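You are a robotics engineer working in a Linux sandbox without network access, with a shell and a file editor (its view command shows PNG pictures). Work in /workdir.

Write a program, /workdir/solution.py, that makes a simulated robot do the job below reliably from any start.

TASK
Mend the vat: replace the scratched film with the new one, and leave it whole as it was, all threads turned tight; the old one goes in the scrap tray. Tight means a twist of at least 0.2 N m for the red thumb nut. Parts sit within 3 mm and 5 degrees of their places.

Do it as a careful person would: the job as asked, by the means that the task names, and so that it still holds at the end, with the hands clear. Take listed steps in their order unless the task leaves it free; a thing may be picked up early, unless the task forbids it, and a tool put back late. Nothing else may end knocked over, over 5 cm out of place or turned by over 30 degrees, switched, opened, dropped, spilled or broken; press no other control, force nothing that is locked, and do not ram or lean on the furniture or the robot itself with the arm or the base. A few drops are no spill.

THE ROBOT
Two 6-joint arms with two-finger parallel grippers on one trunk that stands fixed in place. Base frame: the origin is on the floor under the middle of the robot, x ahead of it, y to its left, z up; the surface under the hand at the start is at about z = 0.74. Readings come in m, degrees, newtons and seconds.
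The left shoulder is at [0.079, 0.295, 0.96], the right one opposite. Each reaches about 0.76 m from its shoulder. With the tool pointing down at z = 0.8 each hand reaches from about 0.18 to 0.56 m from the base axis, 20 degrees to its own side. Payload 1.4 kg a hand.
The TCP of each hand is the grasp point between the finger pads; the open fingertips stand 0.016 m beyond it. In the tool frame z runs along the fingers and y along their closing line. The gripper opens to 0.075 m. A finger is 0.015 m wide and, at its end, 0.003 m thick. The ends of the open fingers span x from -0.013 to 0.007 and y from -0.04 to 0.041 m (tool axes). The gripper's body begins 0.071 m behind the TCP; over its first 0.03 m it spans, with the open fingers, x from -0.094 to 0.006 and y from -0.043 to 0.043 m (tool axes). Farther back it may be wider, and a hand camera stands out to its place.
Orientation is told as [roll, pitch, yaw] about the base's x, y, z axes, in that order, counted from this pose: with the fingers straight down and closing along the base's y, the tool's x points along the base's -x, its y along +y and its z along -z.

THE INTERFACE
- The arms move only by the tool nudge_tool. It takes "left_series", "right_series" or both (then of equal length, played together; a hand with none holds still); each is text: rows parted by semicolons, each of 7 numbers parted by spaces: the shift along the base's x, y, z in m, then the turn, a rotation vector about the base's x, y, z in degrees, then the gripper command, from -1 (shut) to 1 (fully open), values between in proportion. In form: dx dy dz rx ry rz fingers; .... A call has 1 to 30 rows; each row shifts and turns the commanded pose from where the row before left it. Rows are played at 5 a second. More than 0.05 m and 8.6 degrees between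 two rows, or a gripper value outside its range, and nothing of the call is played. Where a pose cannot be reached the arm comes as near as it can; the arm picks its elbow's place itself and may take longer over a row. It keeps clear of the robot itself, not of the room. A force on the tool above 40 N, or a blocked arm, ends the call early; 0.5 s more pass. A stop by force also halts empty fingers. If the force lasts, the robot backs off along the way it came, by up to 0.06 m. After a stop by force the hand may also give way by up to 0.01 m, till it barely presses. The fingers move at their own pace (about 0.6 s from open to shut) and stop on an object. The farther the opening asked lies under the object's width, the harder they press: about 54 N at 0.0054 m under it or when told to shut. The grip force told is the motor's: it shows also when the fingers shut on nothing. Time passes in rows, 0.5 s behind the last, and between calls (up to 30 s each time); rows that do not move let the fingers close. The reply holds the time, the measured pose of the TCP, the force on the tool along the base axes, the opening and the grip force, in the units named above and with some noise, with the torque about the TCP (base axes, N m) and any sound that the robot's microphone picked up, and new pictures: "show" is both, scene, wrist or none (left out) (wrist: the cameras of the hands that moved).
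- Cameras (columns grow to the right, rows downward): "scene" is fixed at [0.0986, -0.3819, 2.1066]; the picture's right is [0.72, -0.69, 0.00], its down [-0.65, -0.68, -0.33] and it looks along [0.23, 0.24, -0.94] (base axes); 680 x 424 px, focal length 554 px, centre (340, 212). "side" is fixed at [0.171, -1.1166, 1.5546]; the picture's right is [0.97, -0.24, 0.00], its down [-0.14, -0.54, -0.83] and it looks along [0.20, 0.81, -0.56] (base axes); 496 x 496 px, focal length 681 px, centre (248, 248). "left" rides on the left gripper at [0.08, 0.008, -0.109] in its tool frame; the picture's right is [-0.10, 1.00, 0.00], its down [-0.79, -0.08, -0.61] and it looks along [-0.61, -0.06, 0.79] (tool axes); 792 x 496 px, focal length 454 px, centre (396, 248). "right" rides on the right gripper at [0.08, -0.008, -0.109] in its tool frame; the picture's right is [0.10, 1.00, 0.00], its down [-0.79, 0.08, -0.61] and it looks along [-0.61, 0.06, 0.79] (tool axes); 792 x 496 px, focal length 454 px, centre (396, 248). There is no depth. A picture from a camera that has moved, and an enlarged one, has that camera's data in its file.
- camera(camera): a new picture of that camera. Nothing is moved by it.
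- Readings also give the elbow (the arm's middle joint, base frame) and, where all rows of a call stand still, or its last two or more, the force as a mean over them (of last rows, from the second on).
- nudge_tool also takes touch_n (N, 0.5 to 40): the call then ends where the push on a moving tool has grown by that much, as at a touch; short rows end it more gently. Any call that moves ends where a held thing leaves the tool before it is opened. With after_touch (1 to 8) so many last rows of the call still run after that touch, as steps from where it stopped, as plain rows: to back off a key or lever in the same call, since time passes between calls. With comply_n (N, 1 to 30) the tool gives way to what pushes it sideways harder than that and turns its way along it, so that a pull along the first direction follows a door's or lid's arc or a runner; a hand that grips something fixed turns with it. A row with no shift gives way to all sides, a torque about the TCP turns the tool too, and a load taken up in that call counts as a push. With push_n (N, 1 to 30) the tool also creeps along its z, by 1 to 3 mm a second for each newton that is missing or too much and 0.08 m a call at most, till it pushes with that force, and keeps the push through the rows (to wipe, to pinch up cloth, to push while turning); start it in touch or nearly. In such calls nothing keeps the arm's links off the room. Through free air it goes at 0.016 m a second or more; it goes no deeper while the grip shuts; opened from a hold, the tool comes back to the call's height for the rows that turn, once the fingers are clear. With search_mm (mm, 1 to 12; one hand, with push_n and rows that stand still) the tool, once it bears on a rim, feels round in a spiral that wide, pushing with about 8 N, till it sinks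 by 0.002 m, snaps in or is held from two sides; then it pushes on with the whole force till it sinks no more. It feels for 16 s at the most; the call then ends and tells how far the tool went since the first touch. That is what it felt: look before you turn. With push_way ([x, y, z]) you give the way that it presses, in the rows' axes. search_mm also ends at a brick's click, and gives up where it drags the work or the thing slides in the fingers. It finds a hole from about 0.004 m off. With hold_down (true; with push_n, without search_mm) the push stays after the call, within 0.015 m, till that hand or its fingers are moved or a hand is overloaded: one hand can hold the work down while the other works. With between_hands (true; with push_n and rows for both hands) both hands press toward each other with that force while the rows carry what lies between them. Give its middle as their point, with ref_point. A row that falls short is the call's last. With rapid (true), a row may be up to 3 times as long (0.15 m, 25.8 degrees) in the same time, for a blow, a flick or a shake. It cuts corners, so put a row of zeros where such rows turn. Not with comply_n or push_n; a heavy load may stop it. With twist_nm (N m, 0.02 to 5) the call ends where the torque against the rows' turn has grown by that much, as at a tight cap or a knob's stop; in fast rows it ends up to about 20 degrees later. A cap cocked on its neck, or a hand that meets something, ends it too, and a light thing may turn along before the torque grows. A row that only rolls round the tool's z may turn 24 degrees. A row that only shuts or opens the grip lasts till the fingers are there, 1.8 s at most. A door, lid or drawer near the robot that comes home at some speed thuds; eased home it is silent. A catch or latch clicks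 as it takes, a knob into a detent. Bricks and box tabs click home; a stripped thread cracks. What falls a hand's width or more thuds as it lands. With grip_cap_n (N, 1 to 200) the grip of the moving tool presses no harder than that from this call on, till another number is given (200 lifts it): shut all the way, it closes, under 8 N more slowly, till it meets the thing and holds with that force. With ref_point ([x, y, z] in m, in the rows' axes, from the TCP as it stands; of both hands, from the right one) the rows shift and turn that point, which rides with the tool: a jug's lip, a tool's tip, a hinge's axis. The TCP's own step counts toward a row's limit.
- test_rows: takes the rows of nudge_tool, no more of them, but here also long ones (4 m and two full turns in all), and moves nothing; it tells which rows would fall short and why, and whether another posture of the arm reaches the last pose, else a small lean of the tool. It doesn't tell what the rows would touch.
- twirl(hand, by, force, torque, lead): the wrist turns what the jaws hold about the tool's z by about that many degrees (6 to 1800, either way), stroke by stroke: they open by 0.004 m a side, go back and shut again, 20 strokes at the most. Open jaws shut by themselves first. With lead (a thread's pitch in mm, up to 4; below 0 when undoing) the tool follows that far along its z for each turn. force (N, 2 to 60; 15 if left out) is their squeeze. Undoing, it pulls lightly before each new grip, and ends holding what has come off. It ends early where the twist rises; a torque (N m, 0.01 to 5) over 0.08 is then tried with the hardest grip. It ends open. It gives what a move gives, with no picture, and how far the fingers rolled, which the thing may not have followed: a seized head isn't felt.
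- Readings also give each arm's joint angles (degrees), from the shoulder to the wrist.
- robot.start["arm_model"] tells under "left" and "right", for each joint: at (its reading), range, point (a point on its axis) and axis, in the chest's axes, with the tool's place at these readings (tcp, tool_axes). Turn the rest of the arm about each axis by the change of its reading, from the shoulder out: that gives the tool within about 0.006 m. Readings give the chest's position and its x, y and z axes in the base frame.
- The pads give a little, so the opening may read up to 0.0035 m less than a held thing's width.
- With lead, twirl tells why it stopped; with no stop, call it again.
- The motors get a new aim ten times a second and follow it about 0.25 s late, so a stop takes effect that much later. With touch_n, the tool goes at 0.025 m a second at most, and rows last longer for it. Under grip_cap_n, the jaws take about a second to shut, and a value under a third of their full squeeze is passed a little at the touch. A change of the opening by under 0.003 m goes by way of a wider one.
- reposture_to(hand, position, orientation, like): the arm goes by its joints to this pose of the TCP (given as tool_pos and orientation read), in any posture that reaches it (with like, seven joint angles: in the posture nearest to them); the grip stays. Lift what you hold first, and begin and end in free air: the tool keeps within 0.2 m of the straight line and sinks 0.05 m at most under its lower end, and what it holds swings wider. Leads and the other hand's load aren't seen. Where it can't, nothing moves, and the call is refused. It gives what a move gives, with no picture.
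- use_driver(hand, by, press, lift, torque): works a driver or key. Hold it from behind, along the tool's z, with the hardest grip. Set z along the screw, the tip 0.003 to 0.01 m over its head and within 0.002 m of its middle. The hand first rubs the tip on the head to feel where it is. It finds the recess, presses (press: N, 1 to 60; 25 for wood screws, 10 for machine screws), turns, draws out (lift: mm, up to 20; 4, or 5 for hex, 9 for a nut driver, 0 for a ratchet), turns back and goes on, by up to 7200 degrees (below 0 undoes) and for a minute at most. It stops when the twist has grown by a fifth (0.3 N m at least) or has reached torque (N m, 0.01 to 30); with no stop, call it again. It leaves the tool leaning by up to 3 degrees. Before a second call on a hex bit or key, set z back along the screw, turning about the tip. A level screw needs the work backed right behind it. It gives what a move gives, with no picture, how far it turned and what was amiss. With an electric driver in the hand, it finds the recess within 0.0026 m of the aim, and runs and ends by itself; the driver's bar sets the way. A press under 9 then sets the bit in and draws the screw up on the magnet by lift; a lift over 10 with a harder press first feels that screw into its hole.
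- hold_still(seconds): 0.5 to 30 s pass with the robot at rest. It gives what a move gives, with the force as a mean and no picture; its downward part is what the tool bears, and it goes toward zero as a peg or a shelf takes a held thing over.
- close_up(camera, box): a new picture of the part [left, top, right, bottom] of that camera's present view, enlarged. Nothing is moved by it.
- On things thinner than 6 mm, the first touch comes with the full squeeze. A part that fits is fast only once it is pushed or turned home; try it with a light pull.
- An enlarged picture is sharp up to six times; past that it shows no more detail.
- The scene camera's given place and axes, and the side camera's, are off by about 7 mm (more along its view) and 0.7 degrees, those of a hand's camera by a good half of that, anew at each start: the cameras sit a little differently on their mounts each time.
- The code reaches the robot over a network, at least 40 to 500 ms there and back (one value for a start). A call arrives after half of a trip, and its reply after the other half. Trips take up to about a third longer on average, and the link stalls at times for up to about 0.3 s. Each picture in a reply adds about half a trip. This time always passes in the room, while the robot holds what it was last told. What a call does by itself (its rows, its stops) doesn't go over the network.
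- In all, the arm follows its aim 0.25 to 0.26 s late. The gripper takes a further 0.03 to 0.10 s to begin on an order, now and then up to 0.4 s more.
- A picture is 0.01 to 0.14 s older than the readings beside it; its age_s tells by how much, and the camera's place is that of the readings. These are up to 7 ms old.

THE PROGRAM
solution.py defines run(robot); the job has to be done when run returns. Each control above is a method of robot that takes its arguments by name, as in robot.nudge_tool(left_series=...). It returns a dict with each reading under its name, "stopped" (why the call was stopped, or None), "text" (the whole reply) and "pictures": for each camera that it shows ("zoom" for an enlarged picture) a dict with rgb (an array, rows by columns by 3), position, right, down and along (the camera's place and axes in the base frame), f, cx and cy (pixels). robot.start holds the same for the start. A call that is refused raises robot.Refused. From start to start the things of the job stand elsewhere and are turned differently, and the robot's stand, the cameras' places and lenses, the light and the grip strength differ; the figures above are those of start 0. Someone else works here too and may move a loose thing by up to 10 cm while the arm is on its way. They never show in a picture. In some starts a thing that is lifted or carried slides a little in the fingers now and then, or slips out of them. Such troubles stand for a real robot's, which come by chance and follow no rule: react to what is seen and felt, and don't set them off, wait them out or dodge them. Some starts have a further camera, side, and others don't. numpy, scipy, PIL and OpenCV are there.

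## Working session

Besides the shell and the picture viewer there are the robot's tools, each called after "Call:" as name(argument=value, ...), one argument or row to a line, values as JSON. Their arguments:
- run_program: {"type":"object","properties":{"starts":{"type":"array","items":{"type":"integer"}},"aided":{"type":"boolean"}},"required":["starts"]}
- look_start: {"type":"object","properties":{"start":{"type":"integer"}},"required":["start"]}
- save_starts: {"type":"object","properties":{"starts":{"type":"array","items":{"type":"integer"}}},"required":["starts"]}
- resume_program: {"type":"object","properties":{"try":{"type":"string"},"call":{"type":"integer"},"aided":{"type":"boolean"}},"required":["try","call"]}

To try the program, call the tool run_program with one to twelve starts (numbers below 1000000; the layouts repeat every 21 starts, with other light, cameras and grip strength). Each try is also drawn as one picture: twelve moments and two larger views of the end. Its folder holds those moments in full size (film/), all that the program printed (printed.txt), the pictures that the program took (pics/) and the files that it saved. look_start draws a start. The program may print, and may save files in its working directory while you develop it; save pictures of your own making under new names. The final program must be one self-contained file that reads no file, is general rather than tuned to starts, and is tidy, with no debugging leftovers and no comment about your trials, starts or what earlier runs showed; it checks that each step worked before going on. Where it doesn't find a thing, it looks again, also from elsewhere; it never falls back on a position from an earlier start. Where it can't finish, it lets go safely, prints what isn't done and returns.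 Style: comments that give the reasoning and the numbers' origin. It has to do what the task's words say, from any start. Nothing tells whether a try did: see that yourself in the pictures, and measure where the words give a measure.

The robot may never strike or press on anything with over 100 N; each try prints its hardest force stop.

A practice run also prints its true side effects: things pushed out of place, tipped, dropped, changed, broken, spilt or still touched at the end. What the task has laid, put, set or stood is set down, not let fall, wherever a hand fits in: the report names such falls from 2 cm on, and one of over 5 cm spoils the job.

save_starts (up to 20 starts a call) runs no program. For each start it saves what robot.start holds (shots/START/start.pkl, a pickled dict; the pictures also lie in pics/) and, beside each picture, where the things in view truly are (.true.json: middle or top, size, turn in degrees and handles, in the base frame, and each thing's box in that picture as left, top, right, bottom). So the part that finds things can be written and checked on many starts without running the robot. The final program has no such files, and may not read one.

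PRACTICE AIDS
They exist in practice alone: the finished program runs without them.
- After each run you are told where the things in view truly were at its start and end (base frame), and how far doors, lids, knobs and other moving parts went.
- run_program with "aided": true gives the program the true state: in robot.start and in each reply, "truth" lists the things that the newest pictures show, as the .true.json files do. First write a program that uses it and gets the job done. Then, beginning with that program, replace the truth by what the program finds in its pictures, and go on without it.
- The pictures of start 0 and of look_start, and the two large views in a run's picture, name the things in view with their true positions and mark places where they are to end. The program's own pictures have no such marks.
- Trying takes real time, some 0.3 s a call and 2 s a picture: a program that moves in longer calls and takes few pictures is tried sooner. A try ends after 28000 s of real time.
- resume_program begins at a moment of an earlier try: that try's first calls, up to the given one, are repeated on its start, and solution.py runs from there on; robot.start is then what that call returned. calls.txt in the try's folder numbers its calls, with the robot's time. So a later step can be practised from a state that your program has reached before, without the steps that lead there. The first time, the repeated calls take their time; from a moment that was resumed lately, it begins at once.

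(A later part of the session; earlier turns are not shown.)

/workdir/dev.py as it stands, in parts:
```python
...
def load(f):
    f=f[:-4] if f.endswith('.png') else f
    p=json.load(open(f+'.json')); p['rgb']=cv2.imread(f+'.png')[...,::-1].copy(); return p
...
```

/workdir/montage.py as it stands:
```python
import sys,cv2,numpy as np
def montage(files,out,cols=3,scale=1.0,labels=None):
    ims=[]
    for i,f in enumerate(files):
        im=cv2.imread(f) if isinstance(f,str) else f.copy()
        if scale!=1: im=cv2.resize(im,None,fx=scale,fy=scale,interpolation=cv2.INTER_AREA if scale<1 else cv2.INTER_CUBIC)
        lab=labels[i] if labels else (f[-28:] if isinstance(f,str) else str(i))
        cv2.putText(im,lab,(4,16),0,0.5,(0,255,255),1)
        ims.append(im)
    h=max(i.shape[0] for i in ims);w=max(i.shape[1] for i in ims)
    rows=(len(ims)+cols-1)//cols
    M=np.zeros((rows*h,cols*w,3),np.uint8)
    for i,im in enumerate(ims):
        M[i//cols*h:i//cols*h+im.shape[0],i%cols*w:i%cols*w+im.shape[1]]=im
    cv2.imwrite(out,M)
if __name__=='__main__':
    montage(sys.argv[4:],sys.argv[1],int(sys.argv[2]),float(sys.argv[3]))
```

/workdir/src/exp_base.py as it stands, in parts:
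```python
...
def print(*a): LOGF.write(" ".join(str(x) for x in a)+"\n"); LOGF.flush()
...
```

```bash
cd /workdir && cat src/a_geom.py src/b_shapes.py src/c_vision.py
```

```text
import itertools

import cv2
import numpy as np
from scipy.spatial.transform import Rotation

# ----------------------------------------------------------------------------
# Poses are 4 x 4 matrices; lengths are metres, named angles degrees.
# ----------------------------------------------------------------------------

MM = 0.001
DEG = np.pi / 180
norm = np.linalg.norm


def pose(axes=None, at=(0, 0, 0)):
    matrix = np.eye(4)
    if axes is not None:
        matrix[:3, :3] = axes
    matrix[:3, 3] = at
    return matrix


def shift(x=0.0, y=0.0, z=0.0):
    return pose(at=(x, y, z))


def turn(x=0.0, y=0.0, z=0.0):
    return stepped(np.array([0, 0, 0, x, y, z]) * DEG)


def stepped(step):
    """The pose made by a shift and a rotation vector (six numbers)."""
    return pose(cv2.Rodrigues(np.asarray(step[3:], float))[0], step[:3])


def rotation_vector(axes):
    return Rotation.from_matrix(axes[:3, :3]).as_rotvec()


def as_step(matrix):
    return np.r_[matrix[:3, 3], rotation_vector(matrix)]


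def inverse(matrix):
    return pose(matrix[:3, :3].T, -matrix[:3, :3].T @ matrix[:3, 3])


def difference(goal, start):
    """Shift and rotation vector from one pose to another, in base axes."""
    return np.r_[goal[:3, 3] - start[:3, 3], rotation_vector(goal[:3, :3] @ start[:3, :3].T)]


def advanced(start, step):
    """The counterpart of difference()."""
    return pose(stepped(step)[:3, :3] @ start[:3, :3], start[:3, 3] + step[:3])


def apply(matrix, points):
    return np.asarray(points, float) @ matrix[:3, :3].T + matrix[:3, 3]


def from_axes(x_axis, y_axis, z_axis, at):
    return pose(Rotation.from_matrix(np.c_[x_axis, y_axis, z_axis]).as_matrix(), at)


def yaw_of(matrix):
    return np.arctan2(matrix[1, 0], matrix[0, 0]) / DEG


def tilt_of(matrix):
    return np.arccos(np.clip(matrix[2, 2], -1, 1)) / DEG


def lying(x, y, yaw=0.0, z=None):
    """A level pose, on the table unless a height is given."""
    return shift(x, y, TABLE if z is None else z) @ turn(z=yaw)


def levelled(matrix, z=None):
    return lying(matrix[0, 3], matrix[1, 3], yaw_of(matrix), z)


def wrapped(angle, period=360.0):
    return (angle + period / 2) % period - period / 2


def ramp(value, low, high):
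    return np.clip((value - low) / (high - low), 0, 1)


# ----------------------------------------------------------------------------
# Shapes. Sizes are measured in enlarged pictures. A part's origin is the middle
# of its underside, its x runs through both holes.
# ----------------------------------------------------------------------------

TABLE = 0.74
HALF_LENGTH, HALF_WIDTH, BAR = 84.8 * MM, 59.8 * MM, 11.6 * MM
TAB_END, TAB_HALF = 117.8 * MM, 13.7 * MM
STUD_X, STUD_RADIUS, STUD_TOP, HOLE_RADIUS = 102 * MM, 3 * MM, 67 * MM, 4 * MM
PLATE, WALL, WALL_TAB, WALL_BAR, BEVEL = 10 * MM, 28 * MM, 8 * MM, 9.7 * MM, 2 * MM
NUT_RADIUS, NUT_HEIGHT = 13.3 * MM, 15 * MM
TRAY_HALF, TRAY_HEIGHT, TRAY_FLOOR = (140 * MM, 85 * MM), 25 * MM, 4 * MM
TIP = 16 * MM  # the fingertips stand this far beyond the TCP

# How a surface looks. The sides of steel mirror the table, so they count as PLAIN
# like the wood; nothing is concluded from edges that border on UNSURE.
PLAIN, DARK, BLUE, RED, STEEL, UNSURE = range(6)


def rectangle(half_x, half_y):
    return np.array([(half_x, half_y), (-half_x, half_y), (-half_x, -half_y), (half_x, -half_y)])


def circle(radius, x=0.0, corners=20):
    angle = np.arange(corners) * 2 * np.pi / corners
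    return np.c_[x + radius * np.cos(angle), radius * np.sin(angle)]


def at_height(outline, *heights):
    return np.vstack([np.c_[outline, np.full(len(outline), z)] for z in heights])


def box_corners(low, high):
    return np.array(list(itertools.product(*zip(low, high))))


class Shape:
    """What is needed to draw a thing and to find its edges in a picture."""

    def __init__(self, height, width=0.0):
        self.height = height
        self.width = width             # where the fingers take it
        self.solids = []               # (corners of a convex piece, look), in drawing order
        self.boxes = []                # (low, high): where the thing hides its own edges
        self.rounds = []               # (x, radius, bottom, top) of upright cylinders
        self.edges = np.zeros((0, 6))  # points along the edges, with their directions

    def add_line(self, corners, closed=False, spacing=2.5 * MM):
        corners = np.asarray(corners, float)
        ends = np.roll(corners, -1, 0) if closed else corners[1:]
        for start, end in zip(corners, ends):
            self.edges = np.vstack([self.edges, edge_points(start, end, spacing)])

    def add_cylinder(self, x, radius, bottom, top, look):
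        self.solids.append((at_height(circle(radius, x), bottom, top), look))
        self.rounds.append((x, radius, bottom, top))
        self.add_line(at_height(circle(radius, x), top), closed=True)

    def seen_edges(self, eye):
        """The edge points that the thing itself leaves in sight of an eye."""
        points = [self.edges]
        for x, radius, bottom, top in self.rounds:
            bearing = np.arctan2(eye[1], eye[0] - x)
            spread = np.arccos(min(1.0, radius / np.hypot(eye[0] - x, eye[1])))
            for angle in (bearing - spread, bearing + spread):
                side = [(x + radius * np.cos(angle), radius * np.sin(angle))]
                points.append(edge_points(*at_height(side, bottom, top), 1.5 * MM))
        points = np.vstack(points)
        if not self.boxes:
            return points
        low, high = np.array(self.boxes).transpose(1, 0, 2)
        ray = (eye - points[:, :3] + 1e-9)[:, None]
        first = (low + 0.2 * MM - points[:, None, :3]) / ray
        second = (high - 0.2 * MM - points[:, None, :3]) / ray
        enters, leaves = np.minimum(first, second).max(2), np.maximum(first, second).min(2)
        return points[~(leaves > np.maximum(enters, 0)).any(1)]


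def edge_points(start, end, spacing):
    length = norm(end - start)
    count = max(1, int(length / spacing))
    share = (np.arange(count)[:, None] + 0.5) / count
    return np.c_[start + share * (end - start), np.tile((end - start) / length, (count, 1))]


def frame_shape(height, tab, bar, side, top, bevel=0.0, sheet=False):
    """A rectangular frame with a holed tab at either end."""
    shape = Shape(height, bar)
    a, b = HALF_LENGTH, HALF_WIDTH
    quarter = np.array([(TAB_END, TAB_HALF), (a, TAB_HALF), (a, b)])
    half = np.vstack([quarter, quarter[::-1] * (-1, 1)])
    shape.add_line(at_height(np.vstack([half, -half]), height), closed=True)
    shape.add_line(at_height(rectangle(a, b), 0), closed=True)
    for widened, z in sorted({(0.0, 0.0), (0.0, height - bevel), (bevel, height)}):
        shape.add_line(at_height(rectangle(a - bar + widened, b - bar + widened), z), closed=True)
    if sheet:
        shape.solids.append((at_height(rectangle(a, b), 0), PLAIN))
    tops = []
    for sign in (1, -1):
        mirror = np.array([sign, sign, 1])
        ear = np.array([(a, TAB_HALF), (TAB_END, TAB_HALF), (TAB_END, -TAB_HALF), (a, -TAB_HALF)])
        shape.add_line(at_height(ear * sign, height - tab))
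        for corner, bottom in (((a, b), 0), ((a, -b), 0), (ear[1], height - tab), (ear[2], height - tab)):
            shape.add_line(at_height([corner], bottom, height) * mirror)
        for low, high, inset in (((-a, b - bar, 0), (a, b, height), (0, bevel, 0)),
                                 ((a - bar, -b, 0), (a, b, height), (bevel, 0, 0)),
                                 ((a - MM, -TAB_HALF, height - tab), (TAB_END, TAB_HALF, height), (0, 0, 0))):
            narrow = box_corners(np.add(low, inset), high) * mirror
            wide = box_corners(low, np.subtract(high, (0, 0, sum(inset)))) * mirror
            shape.solids.append((np.vstack([narrow, wide]), side))
            shape.boxes += [(corners.min(0), corners.max(0)) for corners in (narrow, wide)]
            tops.append((narrow[1::2], top))
        hole = at_height(circle(HOLE_RADIUS, sign * STUD_X), height)
        tops.append((hole, side))
        shape.add_line(hole, closed=True)
    shape.solids += tops
    return shape


def nut_shape():
    shape = Shape(NUT_HEIGHT)
    shape.add_cylinder(0, NUT_RADIUS, 0, NUT_HEIGHT, RED)
    shape.add_line(at_height(circle(NUT_RADIUS), 0), closed=True)
    bore = at_height(circle(STUD_RADIUS), NUT_HEIGHT)
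    shape.add_line(bore, closed=True)
    core = 0.7 * NUT_RADIUS
    shape.boxes.append(((-core, -core, 0), (core, core, NUT_HEIGHT)))
    return shape


def studs_shape(covered):
    """What stands out of the two studs above a stack of this height."""
    shape = Shape(STUD_TOP)
    for sign in (1, -1):
        shape.add_cylinder(sign * STUD_X, STUD_RADIUS, covered, STUD_TOP, UNSURE)
    return shape


def tray_shape():
    shape = Shape(TRAY_HEIGHT)
    rim = at_height(rectangle(*TRAY_HALF), TRAY_HEIGHT)
    foot = at_height(rectangle(*np.subtract(TRAY_HALF, 3 * MM)), 2 * MM)
    shape.solids.append((np.vstack([rim, foot]), RED))
    shape.add_line(rim, closed=True)
    return shape


# A finger's cross sections in the tool frame, from the tip back, in mm:
# z, x of the edge that faces the camera, x of the sloping edge, inner face, outer face.
FINGER = np.array([(15, 6.3, -4.5, 0, 2.6), (1, 6.5, -17.1, 0, 5.1), (-12.1, 6.6, -29, 0.8, 7.5),
                   (-49.9, 6.6, -63.3, 3.2, 23.4), (-59, 6.6, -70, 3.2, 23.7)]) * MM


def hand_shape(opening):
    """The fingers and the gripper's body, in the tool frame."""
    shape = Shape(0)
    for sign in (1, -1):
        cuts = np.array([[(x, sign * (opening / 2 + y), z) for x in (front, back) for y in (inner, outer)]
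                         for z, front, back, inner, outer in FINGER])
        shape.solids += [(np.vstack(pair), DARK) for pair in zip(cuts, cuts[1:])]
        shape.add_line(cuts[:-1, 1], spacing=MM)
        shape.add_line(cuts[:-1, 2], spacing=MM)
        shape.add_line(cuts[0, [1, 0, 2]], spacing=0.4 * MM)
    reach = opening / 2 + 0.026
    shape.solids.append((box_corners((-0.094, -reach, -0.1), (0.008, reach, -0.058)), UNSURE))
    shape.solids.append((box_corners((-0.094, -0.046, -0.1), (0.008, 0.046, -0.068)), UNSURE))
    return shape


FILM = frame_shape(PLATE, PLATE, BAR, PLAIN, STEEL, sheet=True)
NUT = nut_shape()
SHAPES = {"base": frame_shape(PLATE, PLATE, BAR, DARK, DARK), "old film": FILM, "new film": FILM,
          "ring": frame_shape(PLATE, PLATE, BAR, BLUE, BLUE), "wall": frame_shape(WALL, WALL_TAB, WALL_BAR, DARK, DARK, BEVEL),
          "left nut": NUT, "right nut": NUT, "tray": tray_shape()}


# ----------------------------------------------------------------------------
# Vision. A scene is a list of (shape, pose) from the bottom up, which is the order
# in which things cover each other for a camera above them.
# ----------------------------------------------------------------------------

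class Camera:
    """A pinhole camera whose pose has the picture's right, down and view as its axes."""

    def __init__(self, place, focal, centre, size):
        self.place, self.focal, self.centre, self.size = place, focal, np.asarray(centre, float), size

    def pixels(self, points):
        local = apply(inverse(self.place), points)
        return local[..., :2] / np.maximum(local[..., 2:], MM) * self.focal + self.centre

    def on_level(self, pixels, z):
        """Where the rays through these pixels meet the level z."""
        flat = (np.asarray(pixels, float) - self.centre) / self.focal
        rays = np.concatenate([flat, np.ones_like(flat[..., :1])], -1) @ self.place[:3, :3].T
        return self.place[:3, 3] + rays * (z - self.place[2, 3]) / rays[..., 2:]

    def draw(self, scene, scale=1):
        """A picture of the scene in which a pixel holds 8 * (number in the scene) + look."""
        canvas = np.zeros((self.size[1] * scale, self.size[0] * scale), np.uint8)
        to_camera, near = inverse(self.place), 10 * MM
        for number, (shape, place) in enumerate(scene, 1):
            for corners, look in shape.solids:
                local = apply(to_camera @ place, corners)
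                front, behind = local[local[:, 2] > near], local[local[:, 2] <= near]
                if not len(front):
                    continue
                cuts = [a + (b - a) * (near - a[2]) / (b[2] - a[2]) for a in front for b in behind]
                local = np.vstack([front, *cuts])
                outline = (local[:, :2] / local[:, 2:] * self.focal + self.centre + 0.5) * scale - 0.5
                hull = cv2.convexHull(np.round(outline * 8).astype(np.int32))
                cv2.fillConvexPoly(canvas, hull, 8 * number + look, shift=3)
        return canvas

    def from_above(self, middle, half, grain):
        """The camera turned to look straight down on a square round a point."""
        eye = self.place[:3, 3]
        side = int(2 * half / grain) | 1
        centre = side // 2 + np.array([eye[0] - middle[0], middle[1] - eye[1]]) / grain
        return Camera(pose(np.diag([1.0, -1.0, -1.0]), eye), (eye[2] - middle[2]) / grain, centre, (side, side))


class Picture(Camera):
    """A picture, with how much each pixel resembles each look."""

    WOOD = np.array([5.07, 4.91, 4.58], np.float32)  # log(colour + 8) of the table in neutral light

    def __init__(self, data):
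        height, width = data["rgb"].shape[:2]
        place = from_axes(data["right"], data["down"], data["along"], data["position"])
        super().__init__(place, float(data["f"]), (data["cx"] - 0.5, data["cy"] - 0.5), (width, height))
        self.colour = cv2.GaussianBlur(np.asarray(data["rgb"], np.float32), (0, 0), 0.7)
        logs = np.log(self.colour + 8)
        # The table serves as a grey card against the camera's brightness and colour cast.
        sparse = logs[::4, ::4].reshape(-1, 3)
        red, green, blue = sparse.T
        wood = (blue - red < -0.33) & (abs(red - green - 0.2) < 0.14) & (green > 4.35)
        if wood.mean() > 0.03:
            logs += self.WOOD - np.median(sparse[wood], 0)
        red, green, blue = np.moveaxis(logs, 2, 0)
        is_blue = ramp(blue - red, 0.1, 0.5)
        is_red = ramp(red - green, 0.35, 0.7)
        is_dark = ramp(self.WOOD[0] - red, 0.1, 0.9) * (1 - is_blue)
        is_steel = (ramp(blue - red, -0.42, -0.15) * ramp(blue - self.WOOD[2], -0.4, 0)
                    + ramp(blue - self.WOOD[2], -0.1, 0.7)) / 2 * (1 - is_blue)
        self.looks = np.dstack([is_dark, is_blue, is_red, is_steel])
        self.wood = ((abs(blue - red + 0.55) < 0.22) & (abs(red - green - 0.18) < 0.11)
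                     & (red > self.WOOD[0] - 0.55))

    def covers(self, pixels, border=2):
        return ((pixels >= border) & (pixels <= np.subtract(self.size, 1 + border))).all(-1)


def sample(image, pixels, how=cv2.INTER_LINEAR):
    grid = pixels.astype(np.float32).reshape(len(pixels), -1, 2)
    values = cv2.remap(image, grid, None, how, borderMode=cv2.BORDER_REPLICATE)
    return values.reshape(pixels.shape[:-1] + image.shape[2:])


class Fit:
    """A pose found in a picture. Support is the share of the expected edges that are
    there; spread is the covariance of a step in the thing's own axes."""

    def __init__(self, place, support=0.0, count=0, spread=None):
        self.place, self.support, self.count = place, support, count
        self.spread = np.eye(6) if spread is None else spread

    @property
    def merit(self):
        return self.support * self.count / (self.count + 30)


def moved(scene, group, place):
    """The scene with a group of its things moved as one, the first of them to a pose."""
    motion = place @ inverse(scene[group[0]][1])
    return [(shape, motion @ old if index in group else old) for index, (shape, old) in enumerate(scene)]


def expected_edges(picture, scene, group):
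    """Edge points of the group that should show: places, pixels, normals, looks on both sides."""
    labels = picture.draw(scene, 2)
    found = []
    for index in group:
        shape, place = scene[index]
        edges = shape.seen_edges(apply(inverse(place), picture.place[:3, 3]))
        points = apply(place, edges[:, :3])
        pixels = picture.pixels(points)
        along = picture.pixels(apply(place, edges[:, :3] + 0.1 * MM * edges[:, 3:])) - pixels
        normals = along[:, ::-1] * (-1, 1) / (norm(along, axis=1, keepdims=True) + 1e-9)
        beside = pixels[:, None] + np.array([-2.2, -1.0, 1.0, 2.2])[:, None] * normals[:, None]
        owners, looks = np.divmod(sample(labels, beside * 2 + 0.5, cv2.INTER_NEAREST), 8)
        # A border belongs to the upper of the two things that meet there.
        usable = ((owners[:, 1:3].max(1) == index + 1) & (looks != UNSURE).all(1) & picture.covers(pixels, 4)
                  & (looks[:, 0] == looks[:, 1]) & (looks[:, 2] == looks[:, 3]) & looks.any(1))
        found.append((points[usable], pixels[usable], normals[usable], looks[usable, 1:3]))
    above = labels // 8 > max(group) + 1
    return [np.concatenate(column) for column in zip(*found)] + [above.astype(np.uint8)]


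def edge_candidates(picture, pixels, normals, looks, covered, reach):
    """Along each normal: the offsets of colour steps, and how well each suits the two looks."""
    offsets = np.arange(-reach - 2, reach + 2.1, 0.5)
    across = pixels[:, None] + offsets[:, None] * normals[:, None]
    band = across[:, :, None] + np.array([-1.5, 0, 1.5])[:, None] * (normals[:, ::-1] * (1, -1))[:, None, None]
    colour = sample(picture.colour, band).mean(2)
    change = colour[:, 2:] - colour[:, :-2]
    slope = norm(change, axis=2)
    before, here, after = slope[:, 2:-4], slope[:, 3:-3], slope[:, 4:-2]
    hidden = sample(covered, across * 2 + 0.5, cv2.INTER_NEAREST) > 0
    peaks = (here > before) & (here >= after) & picture.covers(across[:, 4:-4]) & ~hidden[:, 8:] & ~hidden[:, :-8]
    exact = offsets[4:-4] + peaks * 0.25 * (before - after) / np.minimum(before - 2 * here + after, -1e-6)
    sharp = ramp(norm(change / (colour[:, 1:-1] + 25), axis=2)[:, 3:-3], 0.025, 0.11)
    wanted = np.eye(5)[looks[:, 1], 1:] - np.eye(5)[looks[:, 0], 1:]
    likeness = (sample(picture.looks, band).mean(2) * wanted[:, None]).sum(2)
    suits = ramp(likeness[:, 8:] - likeness[:, :-8], 0.05, 0.35)
    suits[looks[:, 0] == looks[:, 1]] = 0.5 if reach <= 2 else 0.0  # creases tell little: only close by
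    return exact, peaks * sharp * suits


def refine(picture, scene, group, slack, reaches=(12, 7, 4, 2, 2), start=None):
    """Move a group of things till their edges lie on the picture's. Slack is how far
    (m and radians, in the first thing's axes) they may be from where the scene has them."""
    prior = scene[group[0]][1]
    place = prior if start is None else start
    stiffness = np.diag(np.asarray(slack) ** -2.0)
    for reach in reaches:
        points, pixels, normals, looks, covered = expected_edges(picture, moved(scene, group, place), group)
        telling = looks[:, 0] != looks[:, 1]
        if telling.sum() < 8:
            return Fit(place)
        offsets, strength = edge_candidates(picture, pixels, normals, looks, covered, reach)
        own = apply(inverse(place), points)
        rows = np.arange(len(own))
        for width in np.maximum(reach * np.array([0.7, 0.6, 0.5, 0.4]), 0.8):
            in_camera = inverse(picture.place) @ place
            local = apply(in_camera, own)
            gone = ((picture.pixels(apply(place, own)) - pixels) * normals).sum(1)
            weights = strength * np.exp(-0.5 * ((offsets - gone[:, None]) / width) ** 2)
            best = weights.argmax(1)
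            misses, weights = offsets[rows, best] - gone, weights[rows, best]
            pull = np.c_[normals, -(normals * local[:, :2]).sum(1) / local[:, 2]] * picture.focal / local[:, 2:]
            pull = pull @ in_camera[:3, :3]
            slopes = np.c_[pull, np.cross(own, pull)]
            weighted = slopes.T * weights / (2 * width) ** 2
            spread = np.linalg.inv(weighted @ slopes + stiffness)
            place = place @ stepped(spread @ (weighted @ misses + stiffness @ as_step(inverse(place) @ prior)))
    return Fit(place, weights[telling].mean(), telling.sum(), spread)


def search(picture, scene, group, distance, turns, keep=3):
    """Likely poses of a group within some distance and turns of where the scene has it.
    The picture is redrawn as seen from above, where a shift on the table is a plain shift."""
    grain = 2 * MM
    place = scene[group[0]][1]
    things = [scene[index] for index in group]
    corners = np.vstack([apply(at, solid) for shape, at in things for solid, _ in shape.solids])
    middle = np.r_[place[:2, 3], corners[:, 2].mean()]
    size = norm(corners - middle, axis=1).max() + np.ptp(corners[:, 2])
    plan = picture.from_above(middle, size + distance, grain)
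    grid = np.dstack(np.meshgrid(*map(np.arange, plan.size)))
    pixels = picture.pixels(plan.on_level(grid, middle[2]))
    covered = cv2.dilate(picture.draw(scene[max(group) + 1:]), np.ones((7, 7)))
    clear = (picture.covers(pixels) & (sample(covered, pixels, cv2.INTER_NEAREST) == 0)).astype(np.float32)
    looks = sample(picture.looks, pixels) * clear[..., None]
    around = cv2.GaussianBlur(looks, (0, 0), 6) / (cv2.GaussianBlur(clear, (0, 0), 6)[..., None] + 1e-3)
    contrast = (looks - around) * clear[..., None]
    stencil = picture.from_above(middle, size, grain)
    found = []
    for angle in turns:
        turned = advanced(place, np.array([0, 0, 0, 0, 0, angle * DEG]))
        drawn = stencil.draw(moved(things, range(len(things)), turned)) % 8
        scores = cv2.matchTemplate(contrast, np.eye(8, dtype=np.float32)[drawn, 1:5], cv2.TM_CCORR)
        for _ in range(2):
            _, score, _, (column, row) = cv2.minMaxLoc(scores)
            cv2.circle(scores, (column, row), 6, float(scores.min()), -1)
            half = len(scores) // 2
            found.append((score, shift((column - half) * grain, (half - row) * grain) @ turned))
    return [candidate for _, candidate in sorted(found, key=lambda item: -item[0])[:keep]]


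def slack_of(across, up, tilt, yaw):
    """Slack for refine(), from mm and degrees."""
    return np.array([across * MM, across * MM, up * MM, tilt * DEG, tilt * DEG, yaw * DEG])


def find(picture, scene, group, slack, distance, turns=(0,), keep=3):
    fits = [refine(picture, moved(scene, group, place), group, slack)
            for place in search(picture, scene, group, distance, turns, keep)]
    return max(fits, key=lambda fit: fit.merit)
```

```bash
cd /workdir && cat src/d_arm.py src/devlog.py dev.py mk.sh
```

```text
# ----------------------------------------------------------------------------
# The arms. The readings come from the motors, and the real hand lies some degrees
# off them, so each arm has a model of its own errors, fitted to pictures.
# ----------------------------------------------------------------------------

class Trouble(Exception):
    """A step did not work out."""


DOWN = pose(np.diag([-1.0, 1.0, -1.0]))  # the tool with its fingers straight down
JOINTS = [0, 1, 3, 4, 5, 6]              # the third of the seven told joints never moves
OPEN = 75 * MM

# A moving joint trails its aim by this much, held back by its friction.
FRICTION_LAG = np.array([0.18, 0.45, 0.4, 0.25, 0.25, 0.25]) * DEG

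# An arm's errors, their usual values and their scatter: six joint offsets, six sags per
# metre of lever, a step of the arm's foot, and a shift of the fingers on the wrist.
USUAL_ERRORS = np.r_[np.zeros(6), np.array([0, -1.1, 1.6, -8.8, -4, 0]) * DEG, np.zeros(9)]
ERROR_SCATTER = np.r_[np.array([0.01, 1, 1.5, 3, 3, 3, 0.01, 0.5, 1, 2, 3, 0.01]) * DEG,
                      slack_of(0.01, 4, 0.5, 0.01), np.array([1, 0.5, 1]) * MM]


class Linkage:
    """The geometry of one arm."""

    def __init__(self, start, side):
        model = start["arm_model"][side]
        chest = from_axes(*start["chest axes"], start["chest position"])
        self.rest = np.array(model["at"])[JOINTS] * DEG
        self.limits = np.array(model["range"])[JOINTS].T * DEG + np.array([[3], [-3]]) * DEG
        self.limits[0, 2] = 25 * DEG  # a straighter elbow makes small moves coarse
        self.points = apply(chest, np.array(model["point"])[JOINTS])
        self.axes = np.array(model["axis"])[JOINTS] @ chest[:3, :3].T
        self.axes /= norm(self.axes, axis=1, keepdims=True)
        self.tool = chest @ from_axes(*model["tool_axes"], model["tcp"])
        self.foot = self.points[0]
        self.errors = USUAL_ERRORS.copy()

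    def as_read(self, angles):
        """The tool's pose as the robot reckons it, and its change with each joint."""
        turned, moved_by = np.eye(3), np.zeros(3)
        axes, points = np.empty((6, 3)), np.empty((6, 3))
        for joint, (axis, point) in enumerate(zip(self.axes, self.points)):
            axes[joint], points[joint] = turned @ axis, turned @ point + moved_by
            turned = turned @ cv2.Rodrigues(axis * (angles[joint] - self.rest[joint]))[0]
            moved_by = points[joint] - turned @ point
        tool = pose(turned, moved_by) @ self.tool
        return tool, np.vstack([np.cross(axes, tool[:3, 3] - points).T, axes.T])

    def actual(self, angles, errors=None):
        """The tool's true pose at these readings, and its change with each joint."""
        errors = self.errors if errors is None else errors
        tool, rates = self.as_read(angles)
        weight = tool[:3, :3] @ (-0.0445, 0, -0.13)  # the gripper's middle, on the roll axis
        levers = rates[2] + rates[3] * weight[1] - rates[4] * weight[0]
        tool, rates = self.as_read(angles + errors[:6] + errors[6:12] * levers)
        return stepped(errors[12:18]) @ tool @ shift(*errors[18:]), rates

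    def solve(self, goal, angles, model=None):
        """The joint angles that bring the tool to a pose, or None."""
        scale = np.repeat([1, 0.2], 3)
        for _ in range(25):
            tool, rates = (model or self.actual)(angles)
            miss, rates = difference(goal, tool) * scale, rates * scale[:, None]
            if norm(miss) < 0.02 * MM:
                return angles
            step = np.linalg.solve(rates.T @ rates + 1e-5 * np.eye(6), rates.T @ miss)
            angles = angles + step * min(1, 0.4 / abs(step).max())
            if model is None:
                angles = np.clip(angles, *self.limits)
        return None

    def reaches(self, *goals):
        angles = self.rest
        for goal in goals:
            angles = self.solve(goal, angles)
            if angles is None:
                return False
        return True

    def bearing(self, point):
        return np.arctan2(point[1] - self.foot[1], point[0] - self.foot[0]) / DEG


def line(start, goal, stride, swing=7.0):
    """Poses from one to another, at most a stride and a swing (degrees) apart."""
    step = difference(goal, start)
    count = int(np.ceil(max(norm(step[:3]) / stride, norm(step[3:]) / (swing * DEG), 1e-6)))
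    return [advanced(start, step * (number + 1) / count) for number in range(count)]


class Arm(Linkage):
    """One arm, moved by true poses of its tool."""

    def __init__(self, robot, side):
        super().__init__(robot.start, side)
        self.robot, self.side = robot, side
        self.angles = self.rest
        self.note(robot.start)
        self.mount = inverse(self.tool) @ Picture(robot.start["pictures"][side]).place
        self.grip = OPEN         # the opening asked for
        self.aim = self.tool     # the robot's commanded pose, which the rows shift
        self.wanted = self.rest  # the joint angles that the last row stood for
        self.trim = np.zeros(6)  # what the joints need on top to come to rest there

    def note(self, reply):
        side = self.side
        axes = Rotation.from_euler("xyz", reply[side + "_orientation"], degrees=True).as_matrix()
        told = np.array(reply[side + "_joint angles"])[JOINTS] * DEG
        # The pose is told more finely than the joint angles are.
        finer = self.solve(pose(axes, reply[side + "_tool_pos"]) @ DOWN, told, self.as_read)
        self.angles = told if finer is None else finer
        self.opening = reply[side + "_opening"]
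        self.force, self.torque = np.array(reply[side + "_wrist_force"]), np.array(reply[side + "_ft_torque"])
        return reply

    @property
    def place(self):
        return self.actual(self.angles)[0]

    @property
    def goal(self):
        return self.actual(self.wanted)[0]

    def look(self):
        self.note(self.robot.hold_still(seconds=0.5))
        picture = Picture(self.robot.camera(camera=self.side)["pictures"][self.side])
        picture.place = self.place @ self.mount
        return picture

    def send(self, postures, grips=None, **options):
        """Play joint postures, one to a row. Tells whether all of them were played."""
        rows, longest = [], np.array([0.049, 8.5]) * (3 if options.get("rapid") else 1)
        for posture, self.grip in zip(postures, grips or [self.grip] * len(postures)):
            for aim in line(self.aim, self.as_read(posture + self.trim)[0], *longest):
                step = difference(aim, self.aim)
                fingers = 1 if self.grip >= OPEN else self.grip / 0.038 - 1
                rows.append(" ".join(f"{value:.6f}" for value in (*step[:3], *step[3:] / DEG, fingers)))
                self.aim = aim
        for first in range(0, len(rows), 30):
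            series = {self.side + "_series": ";".join(rows[first:first + 30])}
            if self.note(self.robot.nudge_tool(**series, **options))["stopped"]:
                self.aim, self.wanted, self.trim = self.as_read(self.angles)[0], self.angles, np.zeros(6)
                return False
        return True

    def follow(self, path, grips=None, **options):
        """Go along poses, one to a row, each joint led by as much as it will trail."""
        postures, reached = [], self.wanted
        for goal in path:
            wanted = self.solve(goal, reached)
            if wanted is None:
                raise Trouble(f"the {self.side} arm cannot reach {goal[:3, 3].round(3)}")
            postures.append(wanted + FRICTION_LAG * np.clip((wanted - reached) / (0.1 * DEG), -1, 1))
            reached = wanted
        self.wanted = reached
        return self.send(postures + [postures[-1], reached], grips and grips + grips[-1:] * 2, **options)

    def move(self, *goals, stride=0.03, **options):
        path = [self.goal]
        for goal in goals:
            path += line(path[-1], goal, stride)
        return self.follow(path[1:], **options)

    def settle(self, goal, within=0.5 * MM):
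        """Move in free air, then lean on the joints till the readings agree with the goal.
        They stick and slip by up to a millimetre, so this takes a few tries."""
        self.move(goal, stride=0.02)
        urge = np.zeros(6)
        for attempt in range(12):
            miss = difference(goal, self.place) * (1, 1, 0.6, 0.03, 0.03, 0.1)
            if norm(miss) < within * (1 + attempt / 10):
                break
            urge = np.clip(urge + self.wanted - self.angles, -2.5 * FRICTION_LAG, 2.5 * FRICTION_LAG)
            self.send([self.wanted + urge])
        log('   settle',attempt,difference(self.place,goal)*U6,urge/DEG)

    def set_grip(self, opening, **options):
        self.grip = opening
        return self.send([self.wanted] * 4, **options)


import pickle as _pk, time as _time, os as _os
np.set_printoptions(precision=2,suppress=True,linewidth=200)
_LOGF=open("out.txt","w"); _QUIET=[False]
def log(*a):
    if not _QUIET[0]: _LOGF.write(" ".join(" ".join(str(x) for x in a).split())+"\n"); _LOGF.flush()
U6=np.repeat([1000,1/DEG],3)
def _pack(r):
    return {**r,'pictures':{k:{**p,'rgb':cv2.imencode('.png',np.asarray(p['rgb'],'uint8'))[1]} for k,p in r.get('pictures',{}).items()}}
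def _unpack(r):
    return {**r,'pictures':{k:{**p,'rgb':cv2.imdecode(p['rgb'],1)} for k,p in r.get('pictures',{}).items()}}
def readlog(d):
    f=open(d+'/log.pkl','rb'); st=_pk.load(f); L=[]
    while True:
        try: L.append(_pk.load(f))
        except Exception: return st,L
class Logged:
    """Logs every call; with replay=(folder, n) answers the first n calls from an earlier log."""
    def __init__(s,robot,replay=None):
        s._r=robot; s.start=robot.start; s.Refused=robot.Refused; s.n=0; s.f=open('log.pkl','wb'); s.t=0; s.old=[]
        if replay:
            st,L=readlog('/workdir/runs/'+replay[0]); s.start=_unpack(st); s.old=L[:replay[1]]; _QUIET[0]=True
        s.last=s.start; _pk.dump(_pack(s.start),s.f)
    def __getattr__(s,name):
        if name.startswith('_'): raise AttributeError(name)
        def call(**k):
            t0=_time.time()
            if s.n<len(s.old):
                assert s.old[s.n][1]==name,(s.n,name); r=_unpack(s.old[s.n][3])
            else: _QUIET[0]=False; r=getattr(s._r,name)(**k)
            r['real']=_time.time()-t0; s.n+=1; s.last={**s.last,**r}; s.t=r.get('t',s.t)
            _pk.dump((s.n,name,k,_pack(r)),s.f); s.f.flush()
            x=[a+':'+str(v) for a,v in r.items() if not a.startswith(('left_','right_','chest','left joints','right joints')) and a not in ('text','t','truth','pictures','real') and v]
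            if x: log('   !!',s.n,name,x)
            return r
        return call
import glob,json,pickle,time,sys,os
for _f in sorted(glob.glob('/workdir/src/[a-z]_*.py')): exec(compile(open(_f).read(),_f,'exec'))
from montage import montage
np.set_printoptions(precision=2,suppress=True,linewidth=170)
def load(f):
    f=f[:-4] if f.endswith('.png') else f
    p=json.load(open(f+'.json')); p['rgb']=cv2.imread(f+'.png')[...,::-1].copy(); return p
def overlay(pic,scene,group,place=None,K=2,im=None,col=(0,255,0),crop=False):
    if im is None: im=cv2.resize((255*(pic.colour[...,::-1]/255.)**.7).astype('uint8'),None,fx=K,fy=K,interpolation=cv2.INTER_CUBIC)
    if place is not None: scene=moved(scene,group,place)
    _,uv,_,lk,_=expected_edges(pic,scene,group)
    for u,l in zip(uv,lk): cv2.circle(im,tuple(np.round(((u+.5)*K-.5)*8).astype(int)),8,col if l[0]!=l[1] else (255,255,0),-1,cv2.LINE_AA,3)
    if crop and len(uv):
        a=np.maximum(uv.min(0)*K-20,0).astype(int);b=(uv.max(0)*K+20).astype(int); im=im[a[1]:b[1],a[0]:b[0]]
    return im
def vat_scene(O):
    return [(SHAPES['base'],O),(FILM,O@shift(z=.01)),(SHAPES['ring'],O@shift(z=.02)),(SHAPES['wall'],O@shift(z=.03)),(NUT,O@shift(.102,0,.058)),(NUT,O@shift(-.102,0,.058))]
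def truth(st):
    t=json.load(open(f'/workdir/shots/{st%21}/pics/000_scene.true.json'))['things']
    n=[np.array(x['centre']) for x in t if x['name']=='red thumb nut']; c=(n[0]+n[1])/2
    f=[x for x in t if x['name']=='new film'][0]; tr=[x for x in t if x['name']=='scrap tray' and 'top' in x][0]
    return {'base':lying(c[0],c[1],np.degrees(np.arctan2(*(n[1]-n[0])[1::-1]))),'new film':lying(*f['centre'][:2],f['yaw']),'tray':lying(*tr['top'][:2],tr['yaw'])}
MNT={'left':from_axes([-.0975,.99523,0],[-.7870,-.0771,-.61215],[-.6092,-.0597,.79075],[.08,.0079,-.109]),'right':from_axes([.0975,.99523,0],[-.7870,.0771,-.61215],[-.6092,.0597,.79075],[.08,-.0079,-.109])}
_cwd=os.getcwd(); os.chdir('/workdir/tmp'); exec(open('/workdir/src/devlog.py').read()); os.chdir(_cwd)
log=print
#!/bin/bash
# build an experiment: modules + dev logger + script
cd /workdir; cat src/[a-d]_*.py src/devlog.py "$@" > solution.py; python3 -m py_compile solution.py
```

View /workdir/start0/pics/000_scene.png

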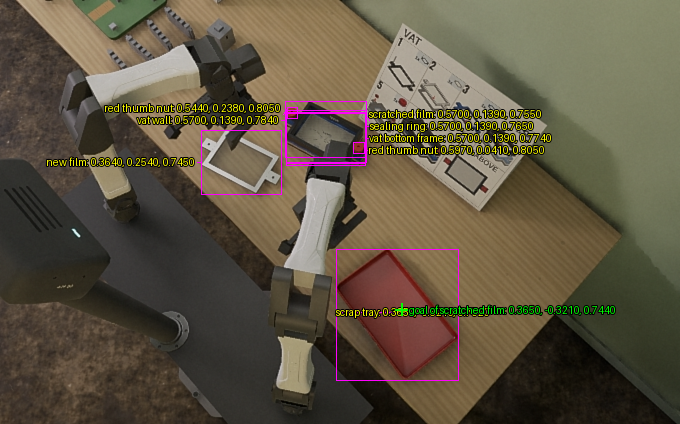

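```bash
cd /workdir && ls runs/016_start12 runs/016_start12/film runs/016_start12/pics | head -80; python3 -c "
import json
t=json.load(open('shots/0/pics/000_scene.true.json'))
for x in t['things']: print(x)
"; cat montage.py
```

```text
runs/016_start12:
calls.txt
film
film.png
log.pkl
out.txt
pics
printed.txt
solution.py

runs/016_start12/film:
00_0s.png
01_17s.png
02_38s.png
03_55s.png
04_72s.png
05_91s.png
06_116s.png
07_150s.png
08_184s.png
09_223s.png
10_283s.png
11_319s.png

runs/016_start12/pics:
000_left.json
000_left.png
000_right.json
000_right.png
000_scene.json
000_scene.png
000_side.json
000_side.png
005_left.json
005_left.png
009_left.json
009_left.png
013_left.json
013_left.png
019_right.json
019_right.png
022_right.json
022_right.png
027_right.json
027_right.png
031_right.json
031_right.png
039_left.json
039_left.png
049_left.json
049_left.png
056_left.json
056_left.png
063_left.json
063_left.png
069_left.json
069_left.png
071_left.json
071_left.png
074_left.json
074_left.png
076_left.json
076_left.png
079_left.json
079_left.png
095_left.json
095_left.png
098_left.json
098_left.png
101_left.json
101_left.png
105_left.json
105_left.png
114_left.json
114_left.png
123_left.json
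123_left.png
131_left.json
131_left.png
135_left.json
{'name': 'vat bottom frame', 'centre': [0.57, 0.139, 0.774], 'size': [0.236, 0.12, 0.067], 'yaw': -75.0, 'tilt': 0, 'foot_top_z': [0.74, 0.807], 'box': [286, 112, 365, 165]}
{'name': 'new film', 'centre': [0.364, 0.254, 0.745], 'size': [0.236, 0.12, 0.01], 'yaw': -73.0, 'tilt': 0, 'foot_top_z': [0.74, 0.75], 'box': [201, 130, 281, 194]}
{'name': 'sealing ring', 'centre': [0.57, 0.139, 0.765], 'size': [0.236, 0.12, 0.01], 'yaw': -75.0, 'tilt': 0, 'foot_top_z': [0.76, 0.77], 'box': [286, 110, 366, 162]}
{'name': 'vat wall', 'centre': [0.57, 0.139, 0.784], 'size': [0.236, 0.12, 0.028], 'yaw': -75.0, 'tilt': 0, 'foot_top_z': [0.77, 0.798], 'box': [285, 101, 366, 157]}
{'name': 'red thumb nut', 'centre': [0.544, 0.238, 0.805], 'size': [0.027, 0.027, 0.015], 'yaw': -75.0, 'tilt': 0, 'foot_top_z': [0.798, 0.813], 'box': [287, 107, 297, 118]}
{'name': 'red thumb nut', 'centre': [0.597, 0.041, 0.805], 'size': [0.027, 0.027, 0.015], 'yaw': -75.0, 'tilt': 0, 'foot_top_z': [0.798, 0.813], 'box': [353, 142, 364, 153]}
{'name': 'scratched film', 'centre': [0.57, 0.139, 0.755], 'size': [0.236, 0.12, 0.01], 'yaw': -75.0, 'tilt': 0, 'foot_top_z': [0.75, 0.76], 'box': [286, 113, 365, 163]}
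{'name': 'scrap tray', 'top': [0.365, -0.321, 0.744], 'size': [0.268, 0.158], 'yaw': -98.0}
{'name': 'scrap tray', 'centre': [0.365, -0.321, 0.752], 'size': [0.28, 0.17, 0.025], 'yaw': -98.0, 'tilt': 0, 'foot_top_z': [0.74, 0.765], 'box': [336, 249, 458, 380]}
{'name': 'yellow flag', 'centre': [0.315, 0.578, 0.765], 'size': [0.03, 0.015, 0.05], 'yaw': -90.0, 'tilt': 0, 'foot_top_z': [0.74, 0.79]}
{'name': 'keep roof', 'centre': [0.4, 0.58, 0.765], 'size': [0.052, 0.052, 0.05], 'yaw': -86.0, 'tilt': 0, 'foot_top_z': [0.74, 0.79]}
import sys,cv2,numpy as np
def montage(files,out,cols=3,scale=1.0,labels=None):
    ims=[]
    for i,f in enumerate(files):
        im=cv2.imread(f) if isinstance(f,str) else f.copy()
        if scale!=1: im=cv2.resize(im,None,fx=scale,fy=scale,interpolation=cv2.INTER_AREA if scale<1 else cv2.INTER_CUBIC)
        lab=labels[i] if labels else (f[-28:] if isinstance(f,str) else str(i))
        cv2.putText(im,lab,(4,16),0,0.5,(0,255,255),1)
        ims.append(im)
    h=max(i.shape[0] for i in ims);w=max(i.shape[1] for i in ims)
    rows=(len(ims)+cols-1)//cols
    M=np.zeros((rows*h,cols*w,3),np.uint8)
    for i,im in enumerate(ims):
        M[i//cols*h:i//cols*h+im.shape[0],i%cols*w:i%cols*w+im.shape[1]]=im
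    cv2.imwrite(out,M)
if __name__=='__main__':
    montage(sys.argv[4:],sys.argv[1],int(sys.argv[2]),float(sys.argv[3]))
```

```bash
cd /workdir && python3 montage.py tmp/m.png 2 0.85 runs/016_start12/pics/005_left.png runs/016_start12/pics/031_right.png runs/016_start12/pics/039_left.png runs/016_start12/pics/079_left.png; cat runs/016_start12/printed.txt | head; cat runs/016_start12/calls.txt | cut -c1-150 | head -20
```

```text
1 3.4 s nudge_tool
2 5.6 s nudge_tool
3 6.8 s hold_still
4 7.1 s camera
5 10.5 s nudge_tool
6 11.7 s hold_still
7 11.9 s camera
8 16.9 s nudge_tool
9 18.1 s hold_still
10 18.4 s camera
11 22.7 s nudge_tool
12 26.7 s nudge_tool
13 27.9 s hold_still
14 28.1 s camera
15 31.6 s nudge_tool
16 32.8 s hold_still
17 33.0 s camera
18 38.1 s nudge_tool
19 39.3 s hold_still
20 39.5 s camera
```

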